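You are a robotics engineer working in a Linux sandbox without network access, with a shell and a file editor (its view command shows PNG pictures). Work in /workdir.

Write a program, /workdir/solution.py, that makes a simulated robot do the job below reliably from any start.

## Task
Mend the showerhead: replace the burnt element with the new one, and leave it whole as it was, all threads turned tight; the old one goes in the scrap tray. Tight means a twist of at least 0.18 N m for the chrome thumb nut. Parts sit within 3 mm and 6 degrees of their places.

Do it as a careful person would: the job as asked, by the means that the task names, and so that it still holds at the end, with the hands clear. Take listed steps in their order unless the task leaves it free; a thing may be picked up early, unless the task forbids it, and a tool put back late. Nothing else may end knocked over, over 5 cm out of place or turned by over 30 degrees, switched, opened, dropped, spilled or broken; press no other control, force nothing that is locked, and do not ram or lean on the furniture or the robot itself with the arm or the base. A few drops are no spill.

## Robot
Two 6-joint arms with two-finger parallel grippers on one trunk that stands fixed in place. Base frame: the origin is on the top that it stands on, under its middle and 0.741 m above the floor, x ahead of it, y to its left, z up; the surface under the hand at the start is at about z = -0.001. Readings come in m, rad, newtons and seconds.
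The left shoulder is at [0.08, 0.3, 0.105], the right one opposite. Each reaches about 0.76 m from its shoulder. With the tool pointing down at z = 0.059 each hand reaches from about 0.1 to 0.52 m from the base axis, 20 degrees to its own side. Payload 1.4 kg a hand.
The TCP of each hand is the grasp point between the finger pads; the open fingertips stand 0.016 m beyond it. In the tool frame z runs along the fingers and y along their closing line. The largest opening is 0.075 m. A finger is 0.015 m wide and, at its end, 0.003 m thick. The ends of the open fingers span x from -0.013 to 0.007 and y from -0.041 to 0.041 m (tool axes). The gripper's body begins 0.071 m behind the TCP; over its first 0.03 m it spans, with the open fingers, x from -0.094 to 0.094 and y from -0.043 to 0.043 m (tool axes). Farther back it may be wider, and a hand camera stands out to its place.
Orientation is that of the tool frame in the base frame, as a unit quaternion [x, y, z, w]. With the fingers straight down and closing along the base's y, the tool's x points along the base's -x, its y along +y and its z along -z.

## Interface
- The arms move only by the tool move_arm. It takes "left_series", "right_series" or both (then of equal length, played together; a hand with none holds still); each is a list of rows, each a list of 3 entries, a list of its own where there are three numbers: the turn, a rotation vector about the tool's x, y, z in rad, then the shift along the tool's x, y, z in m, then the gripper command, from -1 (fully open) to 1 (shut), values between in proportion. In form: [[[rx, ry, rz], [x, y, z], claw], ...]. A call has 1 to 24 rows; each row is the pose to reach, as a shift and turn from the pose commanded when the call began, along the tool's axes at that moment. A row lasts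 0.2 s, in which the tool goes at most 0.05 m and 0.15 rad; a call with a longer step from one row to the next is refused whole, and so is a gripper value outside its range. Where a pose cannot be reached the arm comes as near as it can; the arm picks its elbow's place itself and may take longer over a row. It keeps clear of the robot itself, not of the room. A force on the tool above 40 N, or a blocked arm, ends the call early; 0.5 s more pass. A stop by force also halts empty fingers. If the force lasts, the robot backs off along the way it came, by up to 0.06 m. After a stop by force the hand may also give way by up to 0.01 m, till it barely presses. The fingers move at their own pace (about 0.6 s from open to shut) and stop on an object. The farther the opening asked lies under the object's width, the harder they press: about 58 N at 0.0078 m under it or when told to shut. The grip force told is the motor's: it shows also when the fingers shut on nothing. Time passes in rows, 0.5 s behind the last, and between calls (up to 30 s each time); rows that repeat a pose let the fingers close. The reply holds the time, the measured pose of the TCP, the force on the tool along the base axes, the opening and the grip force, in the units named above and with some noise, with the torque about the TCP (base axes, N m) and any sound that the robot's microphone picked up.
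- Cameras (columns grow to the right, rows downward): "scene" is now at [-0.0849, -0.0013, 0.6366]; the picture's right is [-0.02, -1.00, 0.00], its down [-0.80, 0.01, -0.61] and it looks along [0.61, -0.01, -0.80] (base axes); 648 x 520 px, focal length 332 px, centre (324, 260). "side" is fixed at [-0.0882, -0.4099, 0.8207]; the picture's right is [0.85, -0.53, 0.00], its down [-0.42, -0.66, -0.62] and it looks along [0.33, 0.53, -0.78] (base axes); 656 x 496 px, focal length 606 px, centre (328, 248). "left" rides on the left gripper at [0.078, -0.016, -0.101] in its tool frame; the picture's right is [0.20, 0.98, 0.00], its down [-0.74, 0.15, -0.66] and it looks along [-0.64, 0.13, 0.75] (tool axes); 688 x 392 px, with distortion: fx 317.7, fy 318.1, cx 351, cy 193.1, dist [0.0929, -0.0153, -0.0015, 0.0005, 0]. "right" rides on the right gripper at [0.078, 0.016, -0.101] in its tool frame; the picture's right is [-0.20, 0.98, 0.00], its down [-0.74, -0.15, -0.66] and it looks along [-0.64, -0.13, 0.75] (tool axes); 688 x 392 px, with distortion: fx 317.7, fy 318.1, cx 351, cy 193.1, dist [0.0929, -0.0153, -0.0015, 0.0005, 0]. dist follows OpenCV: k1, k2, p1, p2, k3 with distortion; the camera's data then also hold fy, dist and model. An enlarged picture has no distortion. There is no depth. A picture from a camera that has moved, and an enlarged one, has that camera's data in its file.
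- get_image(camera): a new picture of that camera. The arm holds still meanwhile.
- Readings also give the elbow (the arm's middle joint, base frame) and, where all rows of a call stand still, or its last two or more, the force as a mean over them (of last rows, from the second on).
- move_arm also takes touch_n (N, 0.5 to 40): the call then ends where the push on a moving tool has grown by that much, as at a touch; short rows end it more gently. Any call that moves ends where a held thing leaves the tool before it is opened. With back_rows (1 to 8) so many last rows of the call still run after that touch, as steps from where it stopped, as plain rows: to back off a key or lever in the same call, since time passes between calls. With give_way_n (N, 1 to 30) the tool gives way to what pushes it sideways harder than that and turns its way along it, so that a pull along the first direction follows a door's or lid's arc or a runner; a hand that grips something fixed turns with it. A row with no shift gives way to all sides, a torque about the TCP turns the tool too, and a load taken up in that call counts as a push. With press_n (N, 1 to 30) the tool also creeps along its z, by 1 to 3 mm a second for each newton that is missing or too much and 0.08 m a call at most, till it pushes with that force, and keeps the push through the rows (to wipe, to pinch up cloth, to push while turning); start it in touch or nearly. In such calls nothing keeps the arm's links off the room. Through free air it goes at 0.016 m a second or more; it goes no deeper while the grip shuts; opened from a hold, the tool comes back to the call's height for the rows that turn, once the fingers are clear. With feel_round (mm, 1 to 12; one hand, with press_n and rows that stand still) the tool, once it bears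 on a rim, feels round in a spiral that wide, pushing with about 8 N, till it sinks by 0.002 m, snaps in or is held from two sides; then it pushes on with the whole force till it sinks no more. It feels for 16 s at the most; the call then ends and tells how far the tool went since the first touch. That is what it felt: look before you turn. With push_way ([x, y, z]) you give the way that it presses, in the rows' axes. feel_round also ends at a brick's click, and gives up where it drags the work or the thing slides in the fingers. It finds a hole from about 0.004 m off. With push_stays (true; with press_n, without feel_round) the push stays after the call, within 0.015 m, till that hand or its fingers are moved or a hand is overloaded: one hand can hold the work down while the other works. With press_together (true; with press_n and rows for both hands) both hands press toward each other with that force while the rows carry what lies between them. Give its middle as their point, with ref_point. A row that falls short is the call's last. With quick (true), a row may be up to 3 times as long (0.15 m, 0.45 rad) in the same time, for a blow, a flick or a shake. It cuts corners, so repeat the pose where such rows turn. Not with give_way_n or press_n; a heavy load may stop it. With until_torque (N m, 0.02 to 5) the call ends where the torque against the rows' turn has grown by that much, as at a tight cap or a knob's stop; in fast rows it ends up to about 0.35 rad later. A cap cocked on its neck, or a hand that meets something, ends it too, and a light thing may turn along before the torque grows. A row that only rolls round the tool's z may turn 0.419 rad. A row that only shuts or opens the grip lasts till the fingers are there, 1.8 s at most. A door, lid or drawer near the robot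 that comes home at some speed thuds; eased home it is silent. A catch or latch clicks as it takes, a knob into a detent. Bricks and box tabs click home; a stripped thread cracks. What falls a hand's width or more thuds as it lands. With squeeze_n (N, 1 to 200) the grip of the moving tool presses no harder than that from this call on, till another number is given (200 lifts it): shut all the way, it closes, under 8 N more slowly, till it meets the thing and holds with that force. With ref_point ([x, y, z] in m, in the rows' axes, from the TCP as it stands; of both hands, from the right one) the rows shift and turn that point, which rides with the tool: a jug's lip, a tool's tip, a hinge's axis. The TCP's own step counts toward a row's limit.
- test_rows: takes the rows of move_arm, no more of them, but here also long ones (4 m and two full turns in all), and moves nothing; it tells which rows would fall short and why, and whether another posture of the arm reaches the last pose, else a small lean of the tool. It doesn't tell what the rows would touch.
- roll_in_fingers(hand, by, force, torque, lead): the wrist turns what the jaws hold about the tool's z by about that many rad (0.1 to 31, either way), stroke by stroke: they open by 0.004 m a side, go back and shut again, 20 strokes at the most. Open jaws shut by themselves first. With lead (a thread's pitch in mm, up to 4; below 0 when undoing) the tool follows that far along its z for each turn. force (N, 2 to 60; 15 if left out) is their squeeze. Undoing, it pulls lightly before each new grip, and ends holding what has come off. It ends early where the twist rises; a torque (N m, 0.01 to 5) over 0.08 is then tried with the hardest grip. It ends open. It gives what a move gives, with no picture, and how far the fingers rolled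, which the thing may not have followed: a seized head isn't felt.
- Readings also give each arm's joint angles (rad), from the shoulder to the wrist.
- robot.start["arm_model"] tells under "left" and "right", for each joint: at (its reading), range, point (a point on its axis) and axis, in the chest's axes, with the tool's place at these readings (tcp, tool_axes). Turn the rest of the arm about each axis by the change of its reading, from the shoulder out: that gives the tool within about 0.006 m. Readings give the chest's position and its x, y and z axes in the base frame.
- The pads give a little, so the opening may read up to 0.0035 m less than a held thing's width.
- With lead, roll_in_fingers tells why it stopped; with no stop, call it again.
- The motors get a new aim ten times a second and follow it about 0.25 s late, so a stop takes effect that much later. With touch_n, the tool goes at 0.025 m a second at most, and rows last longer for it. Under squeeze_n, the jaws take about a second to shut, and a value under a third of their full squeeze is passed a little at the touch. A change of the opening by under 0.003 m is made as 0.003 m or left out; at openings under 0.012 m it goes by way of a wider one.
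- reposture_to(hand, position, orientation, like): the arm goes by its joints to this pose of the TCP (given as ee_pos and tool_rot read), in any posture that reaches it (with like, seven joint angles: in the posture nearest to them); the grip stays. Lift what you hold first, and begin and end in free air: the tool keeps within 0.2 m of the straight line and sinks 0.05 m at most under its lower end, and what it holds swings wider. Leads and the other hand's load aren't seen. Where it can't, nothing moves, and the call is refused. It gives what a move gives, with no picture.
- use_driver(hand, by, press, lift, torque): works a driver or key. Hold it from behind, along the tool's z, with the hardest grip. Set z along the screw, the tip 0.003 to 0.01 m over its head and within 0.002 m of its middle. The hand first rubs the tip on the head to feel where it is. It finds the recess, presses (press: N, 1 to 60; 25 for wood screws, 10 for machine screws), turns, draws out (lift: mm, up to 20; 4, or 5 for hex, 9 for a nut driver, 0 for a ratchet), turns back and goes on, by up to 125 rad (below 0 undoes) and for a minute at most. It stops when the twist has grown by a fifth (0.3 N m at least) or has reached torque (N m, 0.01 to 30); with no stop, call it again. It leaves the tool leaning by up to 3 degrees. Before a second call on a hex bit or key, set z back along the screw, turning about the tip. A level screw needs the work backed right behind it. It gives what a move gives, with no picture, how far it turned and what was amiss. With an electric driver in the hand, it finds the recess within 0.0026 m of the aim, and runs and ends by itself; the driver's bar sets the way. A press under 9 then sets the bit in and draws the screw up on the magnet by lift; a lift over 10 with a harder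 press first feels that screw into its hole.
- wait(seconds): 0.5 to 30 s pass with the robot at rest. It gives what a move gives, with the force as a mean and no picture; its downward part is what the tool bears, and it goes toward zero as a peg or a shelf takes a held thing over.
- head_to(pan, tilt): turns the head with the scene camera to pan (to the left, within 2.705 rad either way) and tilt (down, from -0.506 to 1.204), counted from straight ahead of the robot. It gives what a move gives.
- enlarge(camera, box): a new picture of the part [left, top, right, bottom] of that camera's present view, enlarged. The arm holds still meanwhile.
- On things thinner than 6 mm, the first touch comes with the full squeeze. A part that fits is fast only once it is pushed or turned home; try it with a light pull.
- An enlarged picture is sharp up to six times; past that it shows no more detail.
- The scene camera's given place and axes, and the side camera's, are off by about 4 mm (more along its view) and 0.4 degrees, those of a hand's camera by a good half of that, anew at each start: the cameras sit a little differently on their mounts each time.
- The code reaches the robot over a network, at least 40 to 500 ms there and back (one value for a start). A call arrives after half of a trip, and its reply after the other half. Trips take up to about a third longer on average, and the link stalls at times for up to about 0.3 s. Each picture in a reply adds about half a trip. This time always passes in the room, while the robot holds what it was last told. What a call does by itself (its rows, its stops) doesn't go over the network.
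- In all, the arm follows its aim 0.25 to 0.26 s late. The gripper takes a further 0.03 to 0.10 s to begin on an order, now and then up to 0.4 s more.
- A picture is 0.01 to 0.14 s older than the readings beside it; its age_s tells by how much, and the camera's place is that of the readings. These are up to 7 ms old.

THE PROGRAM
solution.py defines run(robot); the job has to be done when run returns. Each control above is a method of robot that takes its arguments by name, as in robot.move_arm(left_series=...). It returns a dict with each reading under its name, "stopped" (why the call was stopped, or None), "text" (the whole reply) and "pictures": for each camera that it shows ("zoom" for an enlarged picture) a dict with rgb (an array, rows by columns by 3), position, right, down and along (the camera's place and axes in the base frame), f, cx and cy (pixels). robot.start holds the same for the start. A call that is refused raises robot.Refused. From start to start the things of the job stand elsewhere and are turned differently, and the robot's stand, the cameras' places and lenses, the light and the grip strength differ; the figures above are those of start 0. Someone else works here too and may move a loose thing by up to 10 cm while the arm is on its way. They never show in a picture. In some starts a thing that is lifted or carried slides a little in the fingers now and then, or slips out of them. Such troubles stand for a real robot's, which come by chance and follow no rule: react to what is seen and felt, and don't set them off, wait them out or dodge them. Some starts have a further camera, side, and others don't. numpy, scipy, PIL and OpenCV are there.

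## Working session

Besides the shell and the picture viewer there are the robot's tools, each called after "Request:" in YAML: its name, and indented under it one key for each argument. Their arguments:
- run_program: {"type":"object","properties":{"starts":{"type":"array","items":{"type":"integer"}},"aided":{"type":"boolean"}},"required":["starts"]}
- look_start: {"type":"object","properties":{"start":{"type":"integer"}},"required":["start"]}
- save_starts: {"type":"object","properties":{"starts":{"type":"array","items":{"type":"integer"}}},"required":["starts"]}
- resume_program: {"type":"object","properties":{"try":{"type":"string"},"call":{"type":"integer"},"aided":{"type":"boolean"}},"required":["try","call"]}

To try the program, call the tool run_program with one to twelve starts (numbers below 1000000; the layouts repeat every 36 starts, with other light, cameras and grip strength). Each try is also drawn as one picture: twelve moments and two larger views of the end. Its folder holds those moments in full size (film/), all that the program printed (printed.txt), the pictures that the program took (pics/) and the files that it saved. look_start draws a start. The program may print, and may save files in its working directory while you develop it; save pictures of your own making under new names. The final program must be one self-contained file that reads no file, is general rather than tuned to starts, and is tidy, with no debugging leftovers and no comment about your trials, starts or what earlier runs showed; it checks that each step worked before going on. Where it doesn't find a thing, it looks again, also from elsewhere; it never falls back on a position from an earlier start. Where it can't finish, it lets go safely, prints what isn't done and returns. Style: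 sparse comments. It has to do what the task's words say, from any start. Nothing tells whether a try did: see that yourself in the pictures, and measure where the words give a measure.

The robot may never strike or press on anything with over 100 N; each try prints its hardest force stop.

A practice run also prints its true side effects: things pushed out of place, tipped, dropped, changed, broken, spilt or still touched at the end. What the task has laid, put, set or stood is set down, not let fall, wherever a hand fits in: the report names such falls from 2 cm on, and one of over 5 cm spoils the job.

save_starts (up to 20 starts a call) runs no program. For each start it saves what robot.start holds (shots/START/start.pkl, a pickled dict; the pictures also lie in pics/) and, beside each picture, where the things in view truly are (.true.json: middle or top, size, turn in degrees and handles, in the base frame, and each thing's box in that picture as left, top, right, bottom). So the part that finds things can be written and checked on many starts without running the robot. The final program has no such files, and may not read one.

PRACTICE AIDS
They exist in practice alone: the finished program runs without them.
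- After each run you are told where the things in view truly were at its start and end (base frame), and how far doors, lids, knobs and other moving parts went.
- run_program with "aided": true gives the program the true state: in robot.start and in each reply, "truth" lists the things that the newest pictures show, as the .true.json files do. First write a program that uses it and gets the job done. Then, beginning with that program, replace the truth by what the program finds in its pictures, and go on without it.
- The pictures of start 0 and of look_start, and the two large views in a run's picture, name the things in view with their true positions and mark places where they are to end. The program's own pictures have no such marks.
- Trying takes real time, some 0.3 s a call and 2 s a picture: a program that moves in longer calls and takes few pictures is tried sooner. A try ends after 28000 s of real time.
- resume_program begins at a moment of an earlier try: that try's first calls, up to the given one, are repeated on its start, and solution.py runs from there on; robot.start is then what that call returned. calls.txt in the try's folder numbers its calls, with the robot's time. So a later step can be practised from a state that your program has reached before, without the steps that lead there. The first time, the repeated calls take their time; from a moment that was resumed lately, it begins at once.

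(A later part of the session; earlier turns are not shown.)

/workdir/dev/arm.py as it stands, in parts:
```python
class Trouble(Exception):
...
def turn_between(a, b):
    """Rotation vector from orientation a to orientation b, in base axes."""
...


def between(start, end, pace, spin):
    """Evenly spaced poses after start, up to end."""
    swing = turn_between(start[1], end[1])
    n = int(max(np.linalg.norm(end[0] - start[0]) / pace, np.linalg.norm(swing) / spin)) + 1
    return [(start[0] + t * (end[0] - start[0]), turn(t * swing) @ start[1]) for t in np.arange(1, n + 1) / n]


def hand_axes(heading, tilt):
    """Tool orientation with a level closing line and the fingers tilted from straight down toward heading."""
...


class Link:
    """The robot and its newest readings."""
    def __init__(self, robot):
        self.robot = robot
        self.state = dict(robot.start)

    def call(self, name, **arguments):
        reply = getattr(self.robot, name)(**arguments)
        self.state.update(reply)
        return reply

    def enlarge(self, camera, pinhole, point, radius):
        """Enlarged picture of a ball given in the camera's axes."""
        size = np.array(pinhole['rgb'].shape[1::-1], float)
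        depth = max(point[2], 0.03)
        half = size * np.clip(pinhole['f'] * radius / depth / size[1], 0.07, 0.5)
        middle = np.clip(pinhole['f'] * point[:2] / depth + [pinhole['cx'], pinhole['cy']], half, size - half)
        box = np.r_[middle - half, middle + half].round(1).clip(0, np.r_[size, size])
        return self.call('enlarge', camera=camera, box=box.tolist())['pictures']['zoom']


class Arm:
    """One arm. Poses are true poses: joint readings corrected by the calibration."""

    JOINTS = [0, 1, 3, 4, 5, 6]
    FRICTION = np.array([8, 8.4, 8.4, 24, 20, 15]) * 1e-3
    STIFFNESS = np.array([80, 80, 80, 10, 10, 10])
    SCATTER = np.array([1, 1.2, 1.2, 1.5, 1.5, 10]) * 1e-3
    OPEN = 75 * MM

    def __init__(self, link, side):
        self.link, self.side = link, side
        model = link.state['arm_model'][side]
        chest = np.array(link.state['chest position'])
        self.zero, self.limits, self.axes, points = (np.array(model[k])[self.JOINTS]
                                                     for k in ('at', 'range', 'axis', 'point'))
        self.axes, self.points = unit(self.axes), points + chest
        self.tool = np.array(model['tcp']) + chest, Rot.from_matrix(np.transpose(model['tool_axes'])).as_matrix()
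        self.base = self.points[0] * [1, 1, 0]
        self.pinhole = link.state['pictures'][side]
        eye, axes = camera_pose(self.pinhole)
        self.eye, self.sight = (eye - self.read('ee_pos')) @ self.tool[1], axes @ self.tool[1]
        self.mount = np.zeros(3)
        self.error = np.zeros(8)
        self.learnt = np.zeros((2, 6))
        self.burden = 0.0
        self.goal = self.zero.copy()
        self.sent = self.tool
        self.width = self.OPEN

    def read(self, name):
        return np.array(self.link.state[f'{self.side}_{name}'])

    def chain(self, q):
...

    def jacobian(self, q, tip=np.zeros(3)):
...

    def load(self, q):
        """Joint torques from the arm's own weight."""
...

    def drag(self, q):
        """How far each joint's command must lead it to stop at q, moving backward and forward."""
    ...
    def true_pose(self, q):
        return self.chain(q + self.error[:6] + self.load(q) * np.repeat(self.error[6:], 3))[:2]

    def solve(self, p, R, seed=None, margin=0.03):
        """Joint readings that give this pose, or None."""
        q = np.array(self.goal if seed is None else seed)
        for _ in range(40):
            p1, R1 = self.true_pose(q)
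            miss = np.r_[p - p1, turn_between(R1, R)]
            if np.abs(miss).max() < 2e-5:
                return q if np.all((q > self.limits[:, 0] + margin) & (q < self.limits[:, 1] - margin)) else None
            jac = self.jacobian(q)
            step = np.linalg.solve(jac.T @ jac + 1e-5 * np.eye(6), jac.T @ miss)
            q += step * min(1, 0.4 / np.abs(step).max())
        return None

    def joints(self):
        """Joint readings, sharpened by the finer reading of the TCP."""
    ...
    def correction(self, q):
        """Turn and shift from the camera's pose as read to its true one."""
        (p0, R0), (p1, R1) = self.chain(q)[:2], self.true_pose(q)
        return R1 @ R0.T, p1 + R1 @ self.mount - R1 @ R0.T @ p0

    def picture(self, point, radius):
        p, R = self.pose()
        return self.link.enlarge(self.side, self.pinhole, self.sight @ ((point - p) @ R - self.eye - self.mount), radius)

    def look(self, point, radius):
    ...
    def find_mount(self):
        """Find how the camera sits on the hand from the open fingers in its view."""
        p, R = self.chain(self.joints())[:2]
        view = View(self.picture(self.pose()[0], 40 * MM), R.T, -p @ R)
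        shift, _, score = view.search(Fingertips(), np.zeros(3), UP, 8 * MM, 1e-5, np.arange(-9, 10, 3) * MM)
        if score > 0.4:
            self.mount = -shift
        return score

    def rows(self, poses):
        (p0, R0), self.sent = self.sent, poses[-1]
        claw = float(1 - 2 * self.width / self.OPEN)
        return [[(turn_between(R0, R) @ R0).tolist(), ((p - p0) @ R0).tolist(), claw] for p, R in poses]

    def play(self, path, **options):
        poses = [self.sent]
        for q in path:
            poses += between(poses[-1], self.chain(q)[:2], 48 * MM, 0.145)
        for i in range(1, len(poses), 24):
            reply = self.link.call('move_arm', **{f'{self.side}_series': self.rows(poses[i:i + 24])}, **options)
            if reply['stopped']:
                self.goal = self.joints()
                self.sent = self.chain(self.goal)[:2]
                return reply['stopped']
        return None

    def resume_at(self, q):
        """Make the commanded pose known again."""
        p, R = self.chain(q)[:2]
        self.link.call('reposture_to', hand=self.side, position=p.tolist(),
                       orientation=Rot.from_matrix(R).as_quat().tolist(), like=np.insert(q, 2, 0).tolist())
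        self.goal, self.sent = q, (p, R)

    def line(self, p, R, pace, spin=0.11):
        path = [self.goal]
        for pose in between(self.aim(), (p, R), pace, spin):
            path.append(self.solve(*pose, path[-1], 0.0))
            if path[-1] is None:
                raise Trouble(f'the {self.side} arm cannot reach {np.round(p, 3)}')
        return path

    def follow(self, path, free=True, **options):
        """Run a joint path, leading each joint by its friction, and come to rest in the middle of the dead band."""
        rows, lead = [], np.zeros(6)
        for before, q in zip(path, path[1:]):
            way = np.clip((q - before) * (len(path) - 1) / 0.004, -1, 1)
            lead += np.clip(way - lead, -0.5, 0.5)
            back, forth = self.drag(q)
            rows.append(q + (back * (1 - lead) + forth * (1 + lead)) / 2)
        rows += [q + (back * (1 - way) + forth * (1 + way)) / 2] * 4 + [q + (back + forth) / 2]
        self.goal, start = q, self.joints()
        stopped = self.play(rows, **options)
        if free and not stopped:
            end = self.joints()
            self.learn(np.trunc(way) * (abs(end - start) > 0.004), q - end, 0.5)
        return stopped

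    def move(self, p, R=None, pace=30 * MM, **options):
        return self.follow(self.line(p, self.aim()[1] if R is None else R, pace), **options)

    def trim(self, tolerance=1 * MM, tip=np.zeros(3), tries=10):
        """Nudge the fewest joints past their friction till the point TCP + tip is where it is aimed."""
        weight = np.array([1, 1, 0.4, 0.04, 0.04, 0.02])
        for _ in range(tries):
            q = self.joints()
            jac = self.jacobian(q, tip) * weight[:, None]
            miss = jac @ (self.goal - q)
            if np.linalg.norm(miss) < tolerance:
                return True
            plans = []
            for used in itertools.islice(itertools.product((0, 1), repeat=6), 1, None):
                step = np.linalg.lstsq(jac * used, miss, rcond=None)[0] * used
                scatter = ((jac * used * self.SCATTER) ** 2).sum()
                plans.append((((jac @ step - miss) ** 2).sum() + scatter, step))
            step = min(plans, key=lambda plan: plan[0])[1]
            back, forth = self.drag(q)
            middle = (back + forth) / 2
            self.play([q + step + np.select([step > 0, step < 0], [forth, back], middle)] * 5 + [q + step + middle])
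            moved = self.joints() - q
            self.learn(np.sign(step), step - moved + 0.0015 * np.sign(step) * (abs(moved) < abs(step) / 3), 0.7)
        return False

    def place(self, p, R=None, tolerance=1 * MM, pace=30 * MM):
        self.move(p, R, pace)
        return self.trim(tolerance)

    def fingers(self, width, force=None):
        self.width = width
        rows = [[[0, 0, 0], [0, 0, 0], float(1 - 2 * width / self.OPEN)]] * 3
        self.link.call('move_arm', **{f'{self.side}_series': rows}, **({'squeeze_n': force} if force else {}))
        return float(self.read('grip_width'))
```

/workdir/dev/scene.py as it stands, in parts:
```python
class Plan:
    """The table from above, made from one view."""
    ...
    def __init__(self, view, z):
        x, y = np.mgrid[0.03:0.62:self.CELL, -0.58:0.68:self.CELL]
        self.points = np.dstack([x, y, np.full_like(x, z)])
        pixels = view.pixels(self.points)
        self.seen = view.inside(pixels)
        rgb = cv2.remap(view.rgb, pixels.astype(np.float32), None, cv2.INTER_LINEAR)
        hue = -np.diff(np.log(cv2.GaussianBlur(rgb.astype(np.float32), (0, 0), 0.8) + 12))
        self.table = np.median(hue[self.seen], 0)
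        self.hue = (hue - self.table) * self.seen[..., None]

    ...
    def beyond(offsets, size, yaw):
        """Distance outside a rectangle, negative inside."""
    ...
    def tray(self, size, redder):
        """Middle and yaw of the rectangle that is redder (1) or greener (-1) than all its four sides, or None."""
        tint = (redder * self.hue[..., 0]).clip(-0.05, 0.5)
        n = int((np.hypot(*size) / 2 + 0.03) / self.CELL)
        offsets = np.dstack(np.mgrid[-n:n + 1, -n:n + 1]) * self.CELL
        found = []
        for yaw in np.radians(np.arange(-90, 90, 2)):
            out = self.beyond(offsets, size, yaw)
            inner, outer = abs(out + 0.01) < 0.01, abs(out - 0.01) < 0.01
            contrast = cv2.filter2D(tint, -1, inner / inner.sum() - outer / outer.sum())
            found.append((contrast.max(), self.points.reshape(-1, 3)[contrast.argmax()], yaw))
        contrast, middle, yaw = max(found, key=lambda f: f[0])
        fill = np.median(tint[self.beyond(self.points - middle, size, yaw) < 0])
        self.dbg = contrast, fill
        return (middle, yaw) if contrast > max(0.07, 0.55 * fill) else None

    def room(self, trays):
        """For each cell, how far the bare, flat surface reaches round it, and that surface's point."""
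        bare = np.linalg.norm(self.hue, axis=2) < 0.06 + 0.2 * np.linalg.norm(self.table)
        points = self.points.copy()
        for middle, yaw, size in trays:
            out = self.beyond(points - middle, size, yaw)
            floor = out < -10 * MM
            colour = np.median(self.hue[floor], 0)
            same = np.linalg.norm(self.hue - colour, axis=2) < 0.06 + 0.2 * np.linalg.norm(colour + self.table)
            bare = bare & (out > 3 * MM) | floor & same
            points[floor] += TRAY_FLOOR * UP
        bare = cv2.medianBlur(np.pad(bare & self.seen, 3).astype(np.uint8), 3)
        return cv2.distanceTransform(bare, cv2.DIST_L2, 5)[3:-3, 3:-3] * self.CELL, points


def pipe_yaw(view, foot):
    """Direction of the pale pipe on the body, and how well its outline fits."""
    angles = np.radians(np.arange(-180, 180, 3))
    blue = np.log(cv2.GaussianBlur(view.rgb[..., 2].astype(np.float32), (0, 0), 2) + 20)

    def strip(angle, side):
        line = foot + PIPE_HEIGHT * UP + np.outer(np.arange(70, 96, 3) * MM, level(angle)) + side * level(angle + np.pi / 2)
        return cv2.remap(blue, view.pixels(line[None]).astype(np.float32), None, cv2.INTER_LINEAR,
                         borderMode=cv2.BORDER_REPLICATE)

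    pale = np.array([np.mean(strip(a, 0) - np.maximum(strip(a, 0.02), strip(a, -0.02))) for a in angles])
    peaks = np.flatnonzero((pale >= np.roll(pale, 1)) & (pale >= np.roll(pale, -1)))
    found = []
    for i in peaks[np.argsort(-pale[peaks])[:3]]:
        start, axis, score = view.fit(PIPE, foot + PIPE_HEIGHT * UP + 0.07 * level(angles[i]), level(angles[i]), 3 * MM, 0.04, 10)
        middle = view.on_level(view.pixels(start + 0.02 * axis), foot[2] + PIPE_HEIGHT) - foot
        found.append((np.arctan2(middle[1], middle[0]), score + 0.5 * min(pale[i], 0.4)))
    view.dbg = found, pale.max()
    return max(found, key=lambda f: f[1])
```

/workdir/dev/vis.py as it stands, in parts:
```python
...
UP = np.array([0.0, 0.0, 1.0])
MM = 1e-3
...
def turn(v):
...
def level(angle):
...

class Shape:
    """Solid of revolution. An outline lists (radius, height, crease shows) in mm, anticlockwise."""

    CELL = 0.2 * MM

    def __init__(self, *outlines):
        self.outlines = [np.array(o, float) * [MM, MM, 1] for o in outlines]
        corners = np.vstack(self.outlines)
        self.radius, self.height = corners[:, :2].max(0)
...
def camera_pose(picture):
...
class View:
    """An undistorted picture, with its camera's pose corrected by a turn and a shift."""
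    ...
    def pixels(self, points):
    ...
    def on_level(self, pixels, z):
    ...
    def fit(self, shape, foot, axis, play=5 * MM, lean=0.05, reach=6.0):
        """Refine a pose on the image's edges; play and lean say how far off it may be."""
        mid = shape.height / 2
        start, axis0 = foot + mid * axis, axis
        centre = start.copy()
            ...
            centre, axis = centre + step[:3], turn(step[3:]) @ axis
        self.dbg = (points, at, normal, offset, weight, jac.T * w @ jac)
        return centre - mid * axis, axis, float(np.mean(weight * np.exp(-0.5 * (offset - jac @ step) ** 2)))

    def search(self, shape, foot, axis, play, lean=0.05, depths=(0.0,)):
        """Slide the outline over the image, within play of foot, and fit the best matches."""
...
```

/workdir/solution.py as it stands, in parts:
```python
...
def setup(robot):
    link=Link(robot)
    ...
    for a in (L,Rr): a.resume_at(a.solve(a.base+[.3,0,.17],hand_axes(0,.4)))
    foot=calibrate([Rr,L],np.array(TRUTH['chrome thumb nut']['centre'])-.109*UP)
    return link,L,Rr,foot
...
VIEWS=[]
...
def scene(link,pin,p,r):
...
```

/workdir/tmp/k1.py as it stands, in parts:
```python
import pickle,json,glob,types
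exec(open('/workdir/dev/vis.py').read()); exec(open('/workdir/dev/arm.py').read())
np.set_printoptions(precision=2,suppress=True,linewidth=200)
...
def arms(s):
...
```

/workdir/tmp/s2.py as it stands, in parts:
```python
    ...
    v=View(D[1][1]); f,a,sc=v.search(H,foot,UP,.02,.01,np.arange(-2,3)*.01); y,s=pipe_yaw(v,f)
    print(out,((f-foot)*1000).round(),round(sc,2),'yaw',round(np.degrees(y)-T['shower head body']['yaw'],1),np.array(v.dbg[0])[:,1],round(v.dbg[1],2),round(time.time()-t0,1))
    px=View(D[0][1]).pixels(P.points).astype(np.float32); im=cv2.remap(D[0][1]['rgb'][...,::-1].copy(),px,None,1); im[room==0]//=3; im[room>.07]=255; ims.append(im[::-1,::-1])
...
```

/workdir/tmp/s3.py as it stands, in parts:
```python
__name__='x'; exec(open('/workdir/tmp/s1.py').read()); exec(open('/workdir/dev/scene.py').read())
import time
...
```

View /workdir/tmp/a.png

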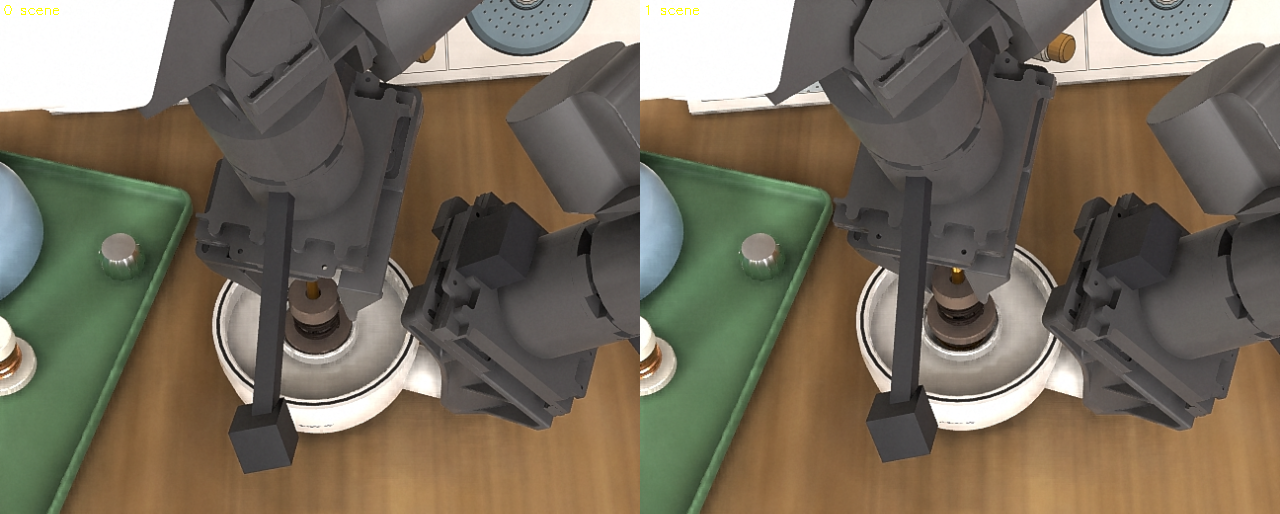

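View /workdir/runs/025_start6/film.png

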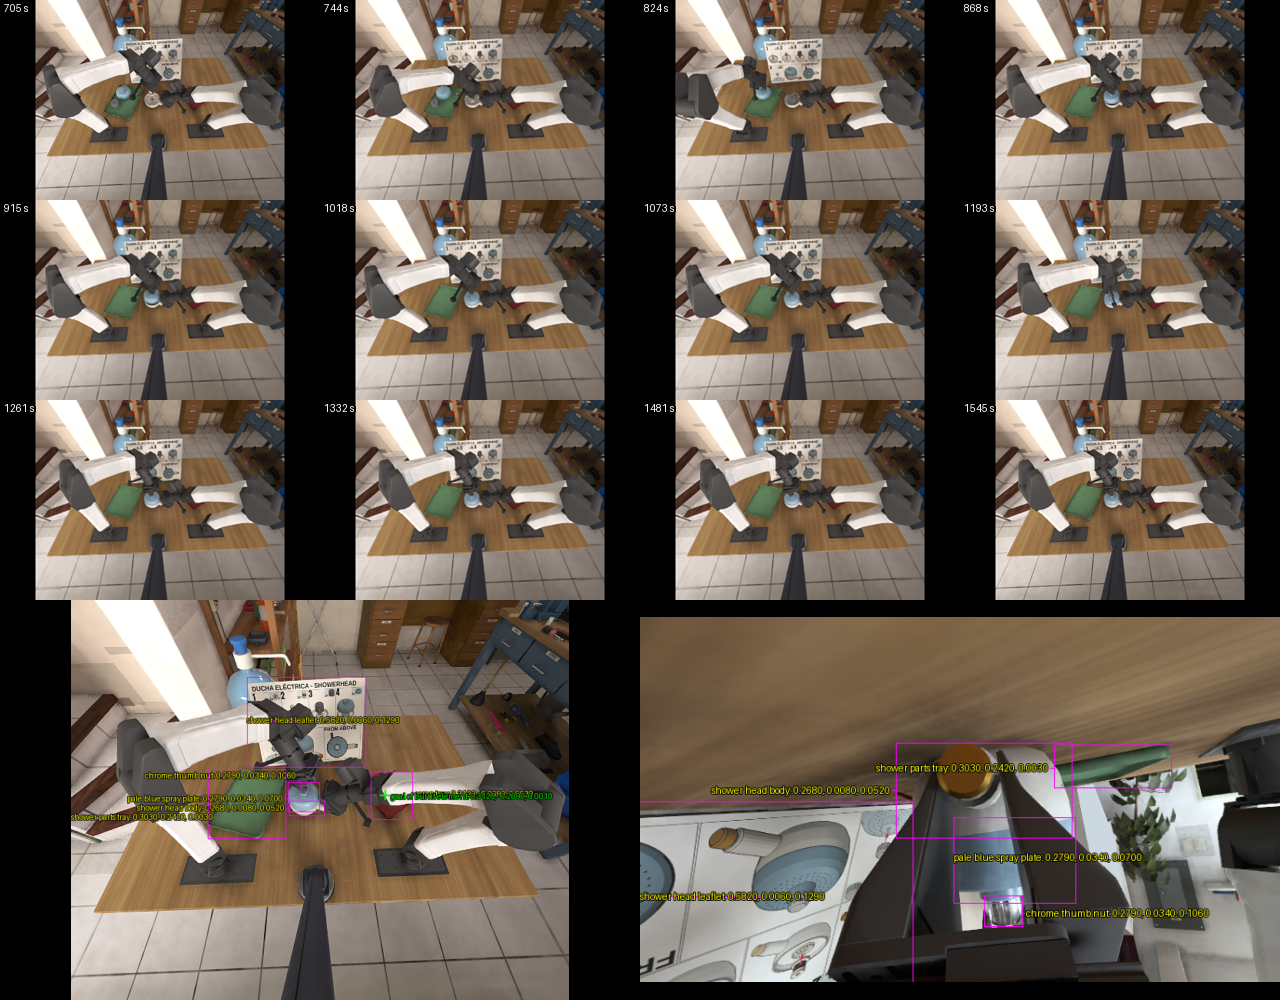

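```bash
cd /workdir && cp -r dev dev_old2 && python - <<'EOF'
s=open('dev/arm.py').read()
def rep(a,b):
    global s
    assert s.count(a)==1,a
    s=s.replace(a,b)
rep('''def between(start, end, pace, spin):
    """Evenly spaced poses after start, up to end."""
    swing = turn_between(start[1], end[1])
    n = int(max(np.linalg.norm(end[0] - start[0]) / pace, np.linalg.norm(swing) / spin)) + 1
''','''def between(start, end, pace, spin, least=0.0):
    """Evenly spaced poses after start, up to end."""
    swing = turn_between(start[1], end[1])
    n = int(max(np.linalg.norm(end[0] - start[0]) / pace, np.linalg.norm(swing) / spin, least)) + 1
''')
rep('''        self.state = dict(robot.start)
''','''        self.state = dict(robot.start)
        self.heard = ''
''')
rep('''        self.state.update(reply)
''','''        self.state.update(reply)
        self.heard += str(reply.get('heard', ''))
''')
rep('''"""One arm. Poses are true poses: joint readings corrected by the calibration."""''','''"""One arm. Its poses are those of the fingertip pads, with the readings corrected by the calibration."""''')
rep('''    OPEN = 75 * MM
''','''    OPEN, PAD = 75 * MM, 7 * MM * UP
''')
rep('''        self.width = self.OPEN

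''','''        self.width = self.OPEN
        self.part = None

''')
rep('''        return self.chain(q + self.error[:6] + self.load(q) * np.repeat(self.error[6:], 3))[:2]
''','''        p, R = self.chain(q + self.error[:6] + self.load(q) * np.repeat(self.error[6:], 3))[:2]
        return p + R @ self.PAD, R
''')
rep('''    def solve(self, p, R, seed=None, margin=0.03):
        """Joint readings that give this pose, or None."""
        q = np.array(self.goal if seed is None else seed)
''','''    def solve(self, p, R, seed, margin):
        """Joint readings that give this pose, or None."""
        q = np.array(seed)
''')
rep("p1 + R1 @ self.mount - R1 @ R0.T @ p0","p1 + R1 @ (self.mount - self.PAD) - R1 @ R0.T @ p0")
rep('''        return self.link.enlarge(self.side, self.pinhole, self.sight @ ((point - p) @ R - self.eye - self.mount), radius)
''','''        seen_at = self.sight @ ((point - p) @ R + self.PAD - self.eye - self.mount)
        return self.link.enlarge(self.side, self.pinhole, seen_at, radius)
''')
rep('''            self.mount = -shift
        return score
''','''            self.mount = -shift
        return score > 0.4
''')
a=s.index('    def rows(self'); b=s.index('    def follow(')
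s=s[:a]+'''    def rows(self, poses):
        p0, R0 = self.sent
        claw = float(1 - 2 * self.width / self.OPEN)
        rows = [[(turn_between(R0, R) @ R0).tolist(), ((p - p0) @ R0).tolist(), claw] for p, R in poses]
        return {f'{self.side}_series': rows}

    def give_in(self):
        self.goal = self.joints()
        self.sent = self.chain(self.goal)[:2]

    def play(self, path):
        poses = [self.sent]
        for q in path:
            poses += between(poses[-1], self.chain(q)[:2], 48 * MM, 0.145)
        for i in range(1, len(poses), 24):
            self.link.move({self: poses[i:i + 24]})

    def unhindered(self, path):
        """Whether the robot's own body leaves room for this joint path."""
        poses = [self.chain(q)[:2] for q in path[::-(len(path) // 24 + 1)][::-1]]
        return 'fall short' not in self.link.call('test_rows', **self.rows(poses))['text']

    def reposture(self, p, R):
        """Go by the joints, which also makes the commanded pose known."""
        q = self.reach(p, R, self.zero)
        p, R = self.chain(q)[:2]
        reply = self.link.call('reposture_to', hand=self.side, position=p.tolist(),
                               orientation=Rot.from_matrix(R).as_quat().tolist(), like=np.insert(q, 2, 0).tolist())
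        self.goal, self.sent = q, (p, R)
        if reply['stopped']:
            self.give_in()
            raise Trouble(reply['stopped'])

    def reach(self, p, R, seed):
        """Joints for this pose, with the fingers tilted outward as far as the wrist needs."""
        for extra in np.arange(0, 0.8, 0.04):
            q = self.solve(p, turn(-extra * level(self.heading(p) + np.pi / 2)) @ R, seed, 0.01)
            if q is not None:
                return q
        raise Trouble(f'the {self.side} arm cannot reach {np.round(p, 3)}')

    def route(self, poses, pace=30 * MM):
        """Joint path through the poses, bending round the arm's base."""
        path, start = [self.goal], self.aim()
        for p, R in poses:
            swing = self.heading(p) - self.heading(start[0])
            back = turn(-swing * UP)
            least = max(np.linalg.norm(p - start[0]) / pace, np.linalg.norm(turn_between(start[1], R)) / 0.11)
            steps = between((start[0] - self.base, start[1]), (back @ (p - self.base), back @ R), pace, 0.11, least)
            for i, (p1, R1) in enumerate(steps, 1):
                forth = turn(swing * i / len(steps) * UP)
                path.append(self.reach(self.base + forth @ p1, forth @ R1, path[-1]))
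            start = p, R
        return path

    def suits(self, p, R):
        """Whether the pose is well in reach, with the hand's camera clear of the arm's base and the trunk."""
        eye = p + R @ (self.eye - self.PAD)
        return (apart(eye, self.base) > 0.108 and apart(eye, 0 * UP) > 0.115
                and self.solve(p, R, self.zero, 0.06) is not None)

    def can_visit(self, *poses):
        if not all(self.suits(*pose) for pose in poses):
            return False
        p, R = poses[0]
        try:
            return self.unhindered(self.route([(np.r_[p[:2], max(p[2], 0.15)], R), *poses], 60 * MM))
        except Trouble:
            return False

'''+s[b:]
rep("def follow(self, path, free=True, **options):","def follow(self, path, free=True):")
rep('''        rows, lead = [], np.zeros(6)
''','''        if np.abs(np.subtract(path, path[0])).max() > 0.1 and not self.unhindered(path):
            raise Trouble(f'the {self.side} arm has no room to move')
        rows, lead = [], np.zeros(6)
''')
rep('''        stopped = self.play(rows, **options)
        if free and not stopped:
''','''        self.play(rows)
        if free:
''')
rep('''q - end, 0.5)
        return stopped
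''','''q - end, 0.5)
''')
rep('''    def move(self, p, R=None, pace=30 * MM, **options):
        return self.follow(self.line(p, self.aim()[1] if R is None else R, pace), **options)
''','''    def move(self, p, R=None, pace=30 * MM, free=True):
        """Returns how far above its aim the hand came to rest."""
        self.follow(self.route([(p, self.aim()[1] if R is None else R)], pace), free)
        return self.pose()[0][2] - p[2]
''')
rep('''        weight = np.array([1, 1, 0.4, 0.04, 0.04, 0.02])
''','''        weight, learnt = np.array([1, 1, 0.4, 0.04, 0.04, 0.02]), self.learnt.copy()
''')
rep('''        return False

    def place(self, p, R=None, tolerance=1 * MM, pace=30 * MM):
        self.move(p, R, pace)
        return self.trim(tolerance)
''','''        self.learnt = learnt
        return False
''')
rep("till the point TCP + tip is where it is aimed","till the point at tip from the hand is where it is aimed")
a=s.index('        rows = [[[0, 0, 0], [0, 0, 0]')
s=s[:a]+'''        self.link.move({self: [self.sent] * 3}, **({'squeeze_n': force} if force else {}))

    def grips(self, width):
        return self.width == 0 and abs(self.read('grip_width') - width) < 4.5 * MM
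'''
rep('''    def enlarge(self, camera''','''    def move(self, series, **options):
        """Play the poses given for each arm."""
        for arm, poses in series.items():
            options.update(arm.rows(poses))
        stopped = self.call('move_arm', **options)['stopped']
        for arm, poses in series.items():
            arm.sent = poses[-1]
            if stopped:
                arm.give_in()
        if stopped:
            raise Trouble(stopped)

    def enlarge(self, camera''')
rep('''class Arm:''','''class Camera:
    """A camera that stands still. Its shift brings it into agreement with the arms."""

    def __init__(self, link, name):
        self.link, self.name, self.shift = link, name, np.zeros(3)
        self.pinhole = link.call('get_image', camera=name)['pictures'][name]

    def look(self, point, radius):
        eye, axes = camera_pose(self.pinhole)
        picture = self.link.enlarge(self.name, self.pinhole, axes @ (point - eye - self.shift), radius)
        return View(picture, shift=self.shift)


class Arm:''')
open('dev/arm.py','w').write(s)

s=open('dev/vis.py').read()
rep('''class Shape:''','''def apart(a, b):
    return np.linalg.norm((a - b)[..., :2], axis=-1)


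def wrap(angle):
    return (angle + np.pi) % (2 * np.pi) - np.pi


class Shape:''')
rep("        self.dbg = (points, at, normal, offset, weight, jac.T * w @ jac)\n","")
s+='''
    def standing(self, shape, foot, play, give):
        """Find a shape upright within play of foot, at that height within give. Returns its foot and the score."""
        found, _, _ = self.search(shape, foot, UP, play, 0.01, np.arange(-2, 3) * play / 4)
        middle = shape.height / 2 * UP
        found = self.on_level(self.pixels(found + middle), foot[2] + middle[2]) - middle
        found, _, score = self.search(shape, found, UP, give, 0.015, (-give, 0, give))
        return found, score
'''
open('dev/vis.py','w').write(s)

s=open('dev/scene.py').read()
rep("pixels = view.pixels(self.points)","pixels = view.pixels(self.points + 6 * MM * UP)")
rep("(0, 0), 0.8) + 12))","(0, 0), 0.8) + 20))")
rep("astype(np.uint8), 3)","astype(np.uint8), 5)")
rep("        self.dbg = contrast, fill\n","")
rep("    view.dbg = found, pale.max()\n","")
rep("return (middle, yaw) if","return (middle, yaw, size) if")
rep("Middle and yaw of the rectangle that is redder (1) or greener (-1) than all its four sides, or None.","Middle, yaw and size of the rectangle that is redder (1) or greener (-1) than the table, or None.")
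open('dev/scene.py','w').write(s)
EOF
cat > dev/shapes.py <<'EOF'


class Part:
    """Heights in mm: grip and hole above its own foot, seat above the body's foot. Weight and squeeze in N."""

    def __init__(self, name, outline, seat, grip, hole, width, weight, squeeze):
        self.name, self.shape, self.weight, self.squeeze = name, Shape(outline), weight, squeeze
        self.seated = [(r, h + seat, crease) for r, h, crease in outline]
        self.seat, self.grip, self.hole, self.width = seat * MM, grip * MM, hole * MM, width * MM
        self.opening = min(self.width + 20 * MM, 75 * MM)


HARDEST = 200
BODY = [(0, 0, 0), (37, 0, 0), (46, 5.6, 0), (53.1, 20, 0), (56, 40, 0), (56, 52, 0), (53.6, 52, 1), (52, 52, 1),
        (49.6, 52, 0), (49.6, 40, 0), (22.15, 40, 0), (22.15, 46.2, 1), (19.3, 46.2, 0), (19.3, 40, 0),
        (14.7, 40, 1), (13.2, 40, 1), (8.7, 40, 1), (7.2, 40, 1), (2.65, 40, 0), (2.65, 110, 0), (1.5, 111, 0),
        (0, 111, 0)]
ELEMENT = [(0, 0, 0), (18, 0, 0), (18.5, 0.5, 0), (18.5, 5.35, 0), (17.85, 6, 1), (12, 6, -1), (12, 26.4, -1),
           (13.5, 26.4, 0), (13.5, 35.35, 0), (12.85, 36, 1), (4.1, 36, 1), (0, 36, 0)]
CUP = [(0, 0, 0), (26.75, 0, 0), (26.75, 38.4, 0), (24.95, 42, 1), (3.45, 42, 1), (0, 42, 0)]
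DOME = [(0, 0, 0), (49, 0, -1), (49, 6, 0), (56, 6, 0), (56, 10, 0), (54.1, 26, 0), (49.1, 37, 0), (44, 40, 0),
        (17, 40, 1), (16.1, 52.3, 0), (14.9, 54, 1), (3.45, 54, 1), (0, 54, 0)]
KNOB = [(0, 0, 0), (12.7, 0, 0), (12.85, 13, 0), (9.95, 17, 1), (0, 17.5, -1)]
OLD = Part('burnt element', ELEMENT, seat=40, grip=34.5, hole=0, width=25.5, weight=0.3, squeeze=30)
NEW = Part('new element', ELEMENT, seat=40, grip=34.5, hole=0, width=25.5, weight=0.3, squeeze=30)
CHAMBER = Part('heating chamber', CUP, seat=40, grip=36, hole=39, width=53, weight=0.3, squeeze=25)
PLATE = Part('spray plate', DOME, seat=46, grip=53, hole=37, width=30.5, weight=0.9, squeeze=30)
NUT = Part('thumb nut', KNOB, seat=100, grip=13, hole=0, width=24.6, weight=0.3, squeeze=HARDEST)
PIPE = Shape([(0, 0, -1), (13.5, 0, -1), (13.5, 0.1, 0), (13.5, 29, 0), (10.5, 29, 1), (10.5, 42, 0), (0, 42, 0)])
PIPE_HEIGHT, PIPE_WIDTH, STUD_TIP, PITCH = 25 * MM, 26 * MM, 111 * MM, 1 * MM
PARTS_TRAY, SCRAP_TRAY, TRAY_FLOOR = (0.26, 0.2), (0.18, 0.13), 4 * MM


def head_shape(stack):
    if PLATE in stack:
        stud = [(2.65, 100, 0)] + BODY[-3:]
        return Shape(BODY[:5] + [(56, 52, 1)] + PLATE.seated[4:-1] + stud, *[NUT.seated] * (NUT in stack))
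    return Shape(BODY, *[part.seated for part in stack[-1:]])
EOF
cat > dev/job.py <<'EOF'


class Job:
    """The right hand steadies the head by its pipe and takes the scrap away; the left hand does the rest."""

    def __init__(self, robot):
        self.link = Link(robot)
        self.troubles = (Trouble, robot.Refused)
        self.arms = self.left, self.right = Arm(self.link, 'left'), Arm(self.link, 'right')
        self.cameras = []
        self.foot, self.axis, self.yaw, self.table = None, UP, None, 0.0
        self.stack = [OLD, CHAMBER, PLATE, NUT]
        self.lies = {}
        self.stance = {}
        self.steadied = False
        self.turned = 0.0

    # Moving about

    def clear_height(self, arm):
        return self.table + STUD_TIP + 14 * MM + max(arm.part.grip if arm.part else 0, 16 * MM)

    def rise(self, arm):
        p = arm.aim()[0]
        if p[2] < self.clear_height(arm) - 3 * MM:
            arm.move(np.r_[p[:2], self.clear_height(arm)], pace=(12 if arm.part else 20) * MM, free=False)

    def travel(self, arm, p, R):
        self.rise(arm)
        above = np.r_[p[:2], max(p[2], self.clear_height(arm))]
        arm.move(above, R, (22 if arm.part else 30) * MM)
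        if above[2] > p[2]:
            arm.move(p, R, 15 * MM)

    def park(self, arm):
        heading = np.sign(arm.base[1])
        pose = arm.base + 0.27 * level(heading) + 0.18 * UP, hand_axes(heading, 0.5)
        if np.linalg.norm(arm.aim()[0] - pose[0]) > 0.04:
            self.travel(arm, *pose)
            arm.reposture(*pose)

    def approach(self, arm, part, foot, tilt):
        """Hand orientation for gripping a part at foot without touching the others, or None."""
        things = [(at, other.shape) for other, at in self.lies.items() if other is not part]
        things.append((self.foot, head_shape(self.stack)))
        grip = foot + part.grip * UP
        for offset in sorted(np.arange(-8, 9) * 0.2, key=abs):
            R = hand_axes(arm.heading(foot) + offset, tilt)
            sides = np.outer([-1, 1], R[:, 1]) * (part.opening / 2 - 8 * MM)
            lowest = [grip + R @ (arm.eye - arm.PAD) - 32 * MM * UP, *(foot + sides)]
            if (all(apart(p, at) > shape.radius + 25 * MM or p[2] > at[2] + shape.height
                    for p in lowest for at, shape in things) and arm.can_visit((grip + 30 * MM * UP, R), (grip, R))):
                return R
        return None

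    # Finding things

    def scan(self, shape, near, least):
        """Places where the shape seems to stand, nearest first, by the fixed cameras and then by the hands'."""
        tiles = [np.array([x, y, self.table]) for x in (0.17, 0.3, 0.43) for y in np.arange(-0.39, 0.6, 0.13)]
        tiles = [np.r_[near[:2], self.table]] + sorted(tiles, key=lambda tile: apart(tile, near))
        for camera in self.cameras + [None]:
            for tile in tiles:
                eye = camera or self.lookout(tile)
                if eye:
                    view = eye.look(tile + shape.height / 2 * UP, 0.085 + 1.3 * shape.radius)
                    foot, score = view.standing(shape, tile, 0.08, 8 * MM)
                    if score > least and apart(foot, tile) < 0.11:
                        yield foot

    def lookout(self, point):
        """Turn a free hand's camera toward the point."""
        arm = self.left if point[1] > -0.1 or self.steadied else self.right
        heading = np.clip(arm.heading(point), -1, 1)
        pose = arm.base + 0.21 * level(heading) + 0.17 * UP, hand_axes(heading, 0.2)
        if arm.part or not arm.can_visit(pose):
            return None
        self.travel(arm, *pose)
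        return arm

    def locate_head(self):
        """Find the head and its pipe from afar."""
        shape = head_shape(self.stack)
        near = (self.left.base + self.right.base) / 2 + [0.24, 0, 0] if self.foot is None else self.foot
        for guess in self.scan(shape, near, 0.42):
            for camera in self.cameras:
                view = camera.look(guess + 0.05 * UP, 0.125)
                foot, score = view.standing(shape, guess, 20 * MM, 8 * MM)
                yaw, sure = pipe_yaw(view, foot)
                note('head', foot * 1000, round(score, 2), np.degrees(yaw).round(1), round(sure, 2), tr('body'))
                if score > 0.42 and sure > 0.4:
                    if self.stance:
                        foot = view.on_level(view.pixels(foot), self.table)
                    self.foot, self.axis, self.yaw = foot, UP, yaw
                    return
        raise Trouble('the showerhead was not found')

    def survey(self):
        """Plan of the table, and the parts tray and scrap tray on it."""
        for camera in self.cameras:
            plan = Plan(camera.look(self.foot, 1.0), self.table)
            trays = plan.tray(PARTS_TRAY, -1), plan.tray(SCRAP_TRAY, 1)
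            yield plan, trays

    def calibrate(self):
        """Fit both arms' joint offsets and sag to their cameras' views of the head."""
        shape, middle, seen = head_shape(self.stack), 70 * MM, []
        prior = np.r_[np.tile([0.03, 0.02, 0.02, 0.05, 0.05, 0.05, 0.002, 0.01], 2), [4 * MM] * 3]

        def misfit(x):
            self.left.error, self.right.error, shift = np.split(x * prior, [8, 16])
            rows = [x]
            for arm, q, centre, axis in seen:
                spin, offset = arm.correction(q)
                rows += [(spin @ centre + offset - self.foot - middle * UP - shift) / (0.7 * MM), (spin @ axis)[:2] / 0.005]
            return np.concatenate(rows)

        best = np.zeros(19)
        misfit(best)
        for arm in self.arms:
            inward, count = np.sign(arm.base[1]), 0
            for offset, distance, height, tilt in ((0.01, 0.19, 0.245, 0.49), (0.5, 0.21, 0.15, 0.8), (0.45, 0.14, 0.21, 0.4),
                                                   (-0.4, 0.15, 0.21, 0.45), (0.01, 0.125, 0.22, 0.3)):
                for wider in np.arange(0, 1, 0.2):
                    heading = arm.heading(self.foot) + inward * (offset + np.sign(offset) * wider)
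                    R = hand_axes(heading, tilt + wider / 4)
                    p = self.foot - distance * (1 + wider / 3) * level(heading) + height * UP - R @ (arm.eye - arm.PAD)
                    if arm.can_visit((p, R)):
                        break
                else:
                    continue
                arm.move(p, R)
                picture, q = arm.picture(self.foot + 0.06 * UP, 0.075), arm.joints()
                spin, shift = arm.correction(q)
                play = 20 * MM if count else 50 * MM
                foot, axis, score = View(picture, spin, shift).search(shape, self.foot, UP, play, 0.08,
                                                                      np.arange(-2, 3) * play / 4)
                note(arm.side, 'cal', round(wider, 1), ((foot - self.foot) * 1000).round(1), np.degrees(axis[:2]).round(1), round(score, 2))
                if score > 0.42:
                    seen.append((arm, q, (foot + middle * axis - shift) @ spin, axis @ spin))
                    best, count = least_squares(misfit, best).x, count + 1
                    misfit(best)
            self.park(arm)
            if count < 3:
                raise Trouble(f'the {arm.side} camera did not find the showerhead')
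        note('cal', (best * prior * 1000).round(1), abs(misfit(best)[19:]).max())
        before = self.foot
        self.locate_head()
        if apart(before, self.foot) > 3 * MM:
            raise Trouble('the showerhead moved')
        for camera in self.cameras:
            foot, score = camera.look(self.foot + 0.05 * UP, 0.125).standing(shape, self.foot, 25 * MM, 8 * MM)
            if score > 0.42:
                camera.shift += before + (best * prior)[16:] - foot
        self.foot = before + (best * prior)[16:]
        self.table = self.foot[2]

    def get_ready(self):
        self.link.call('head_to', pan=0.0, tilt=1.0)
        for arm in self.arms:
            if not self.cameras:
                arm.reposture(arm.base + [0.3, 0, 0.17], hand_axes(0, 0.4))
            arm.fingers(arm.OPEN)
            self.park(arm)
            if not arm.find_mount():
                self.lookout(arm.base + [1, 0, 0])
                arm.find_mount()
                self.park(arm)
        self.cameras = [Camera(self.link, name) for name in ('scene', 'side') if name in self.link.robot.start['pictures']]
        self.locate_head()
        self.calibrate()

    def inspect(self, arm):
        """Measure the head closely. Returns how far its top part stands above its seat, or None if that is not there."""
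        heading, tilt = self.stance[arm]
        R, shape = hand_axes(heading, tilt), head_shape(self.stack)
        for attempt in range(3):
            top = np.r_[self.foot[:2], self.clear_height(arm)]
            places = [top - back * level(heading) for back in np.arange(0.2 * tilt - 0.04 + 0.015 * attempt, 0, -0.01)]
            self.travel(arm, next((p for p in places if arm.suits(p, R)), top), R)
            view = arm.look(self.foot + 0.075 * UP, 0.065)
            foot, axis, score = view.search(shape, self.foot, UP, 15 * MM, 0.03, np.arange(-8, 9, 4) * MM)
            keep('inspect', view)
            if score > 0.35:
                break
            note('inspect failed', score)
            if attempt == 0 and not self.steadied:
                self.park(arm)
                self.locate_head()
        else:
            return None
        self.foot, self.axis = foot, axis
        if not self.stack:
            note('inspect', (foot * 1000).round(1), np.degrees(axis[:2]).round(1), round(score, 2))
            return 0.0
        part = self.stack[-1]
        fits = [view.fit(part.shape, foot + (part.seat + h * MM) * axis, axis, 0.1 * MM, 0.002, 2.5) for h in range(8)]
        at, _, sure = max(fits, key=lambda fit: fit[2])
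        note('inspect', (foot * 1000).round(1), np.degrees(axis[:2]).round(1), round(score, 2), part.name, round(((at - foot) @ axis - part.seat) * 1000, 1), round(sure, 2), tr(part.name))
        return (at - foot) @ axis - part.seat if sure > 0.3 else None

    def on_stud(self, arm, part):
        """Check a part that should be on the stud; one that is gone is noted as lying nearby."""
        if part in self.stack and self.inspect(arm) is None:
            self.stack.remove(part)
            if self.inspect(arm) is None:
                self.stack.append(part)
                raise Trouble(f'the {part.name} cannot be made out on the head')
            self.lies[part] = np.r_[self.foot[:2], self.table]
        return part in self.stack

    def guesses(self, arm, part):
        if apart(self.lies[part], self.foot) > 0.07:
            yield self.lies[part]
        self.park(arm)
        for foot in self.scan(part.shape, self.lies[part], 0.38):
            if all(apart(foot, at) > 25 * MM for other, at in self.lies.items() if other is not part):
                yield foot

    def find(self, arm, part):
        """Look closely at a loose part. Returns its foot and a hand orientation to grip it with."""
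        for foot in self.guesses(arm, part):
            R = self.approach(arm, part, foot, self.stance[arm][1])
            if R is None:
                note('no approach', foot)
                continue
            self.travel(arm, foot + (part.grip + 50 * MM) * UP, turn((self.stance[arm][1] - 0.14) * R[:, 1]) @ R)
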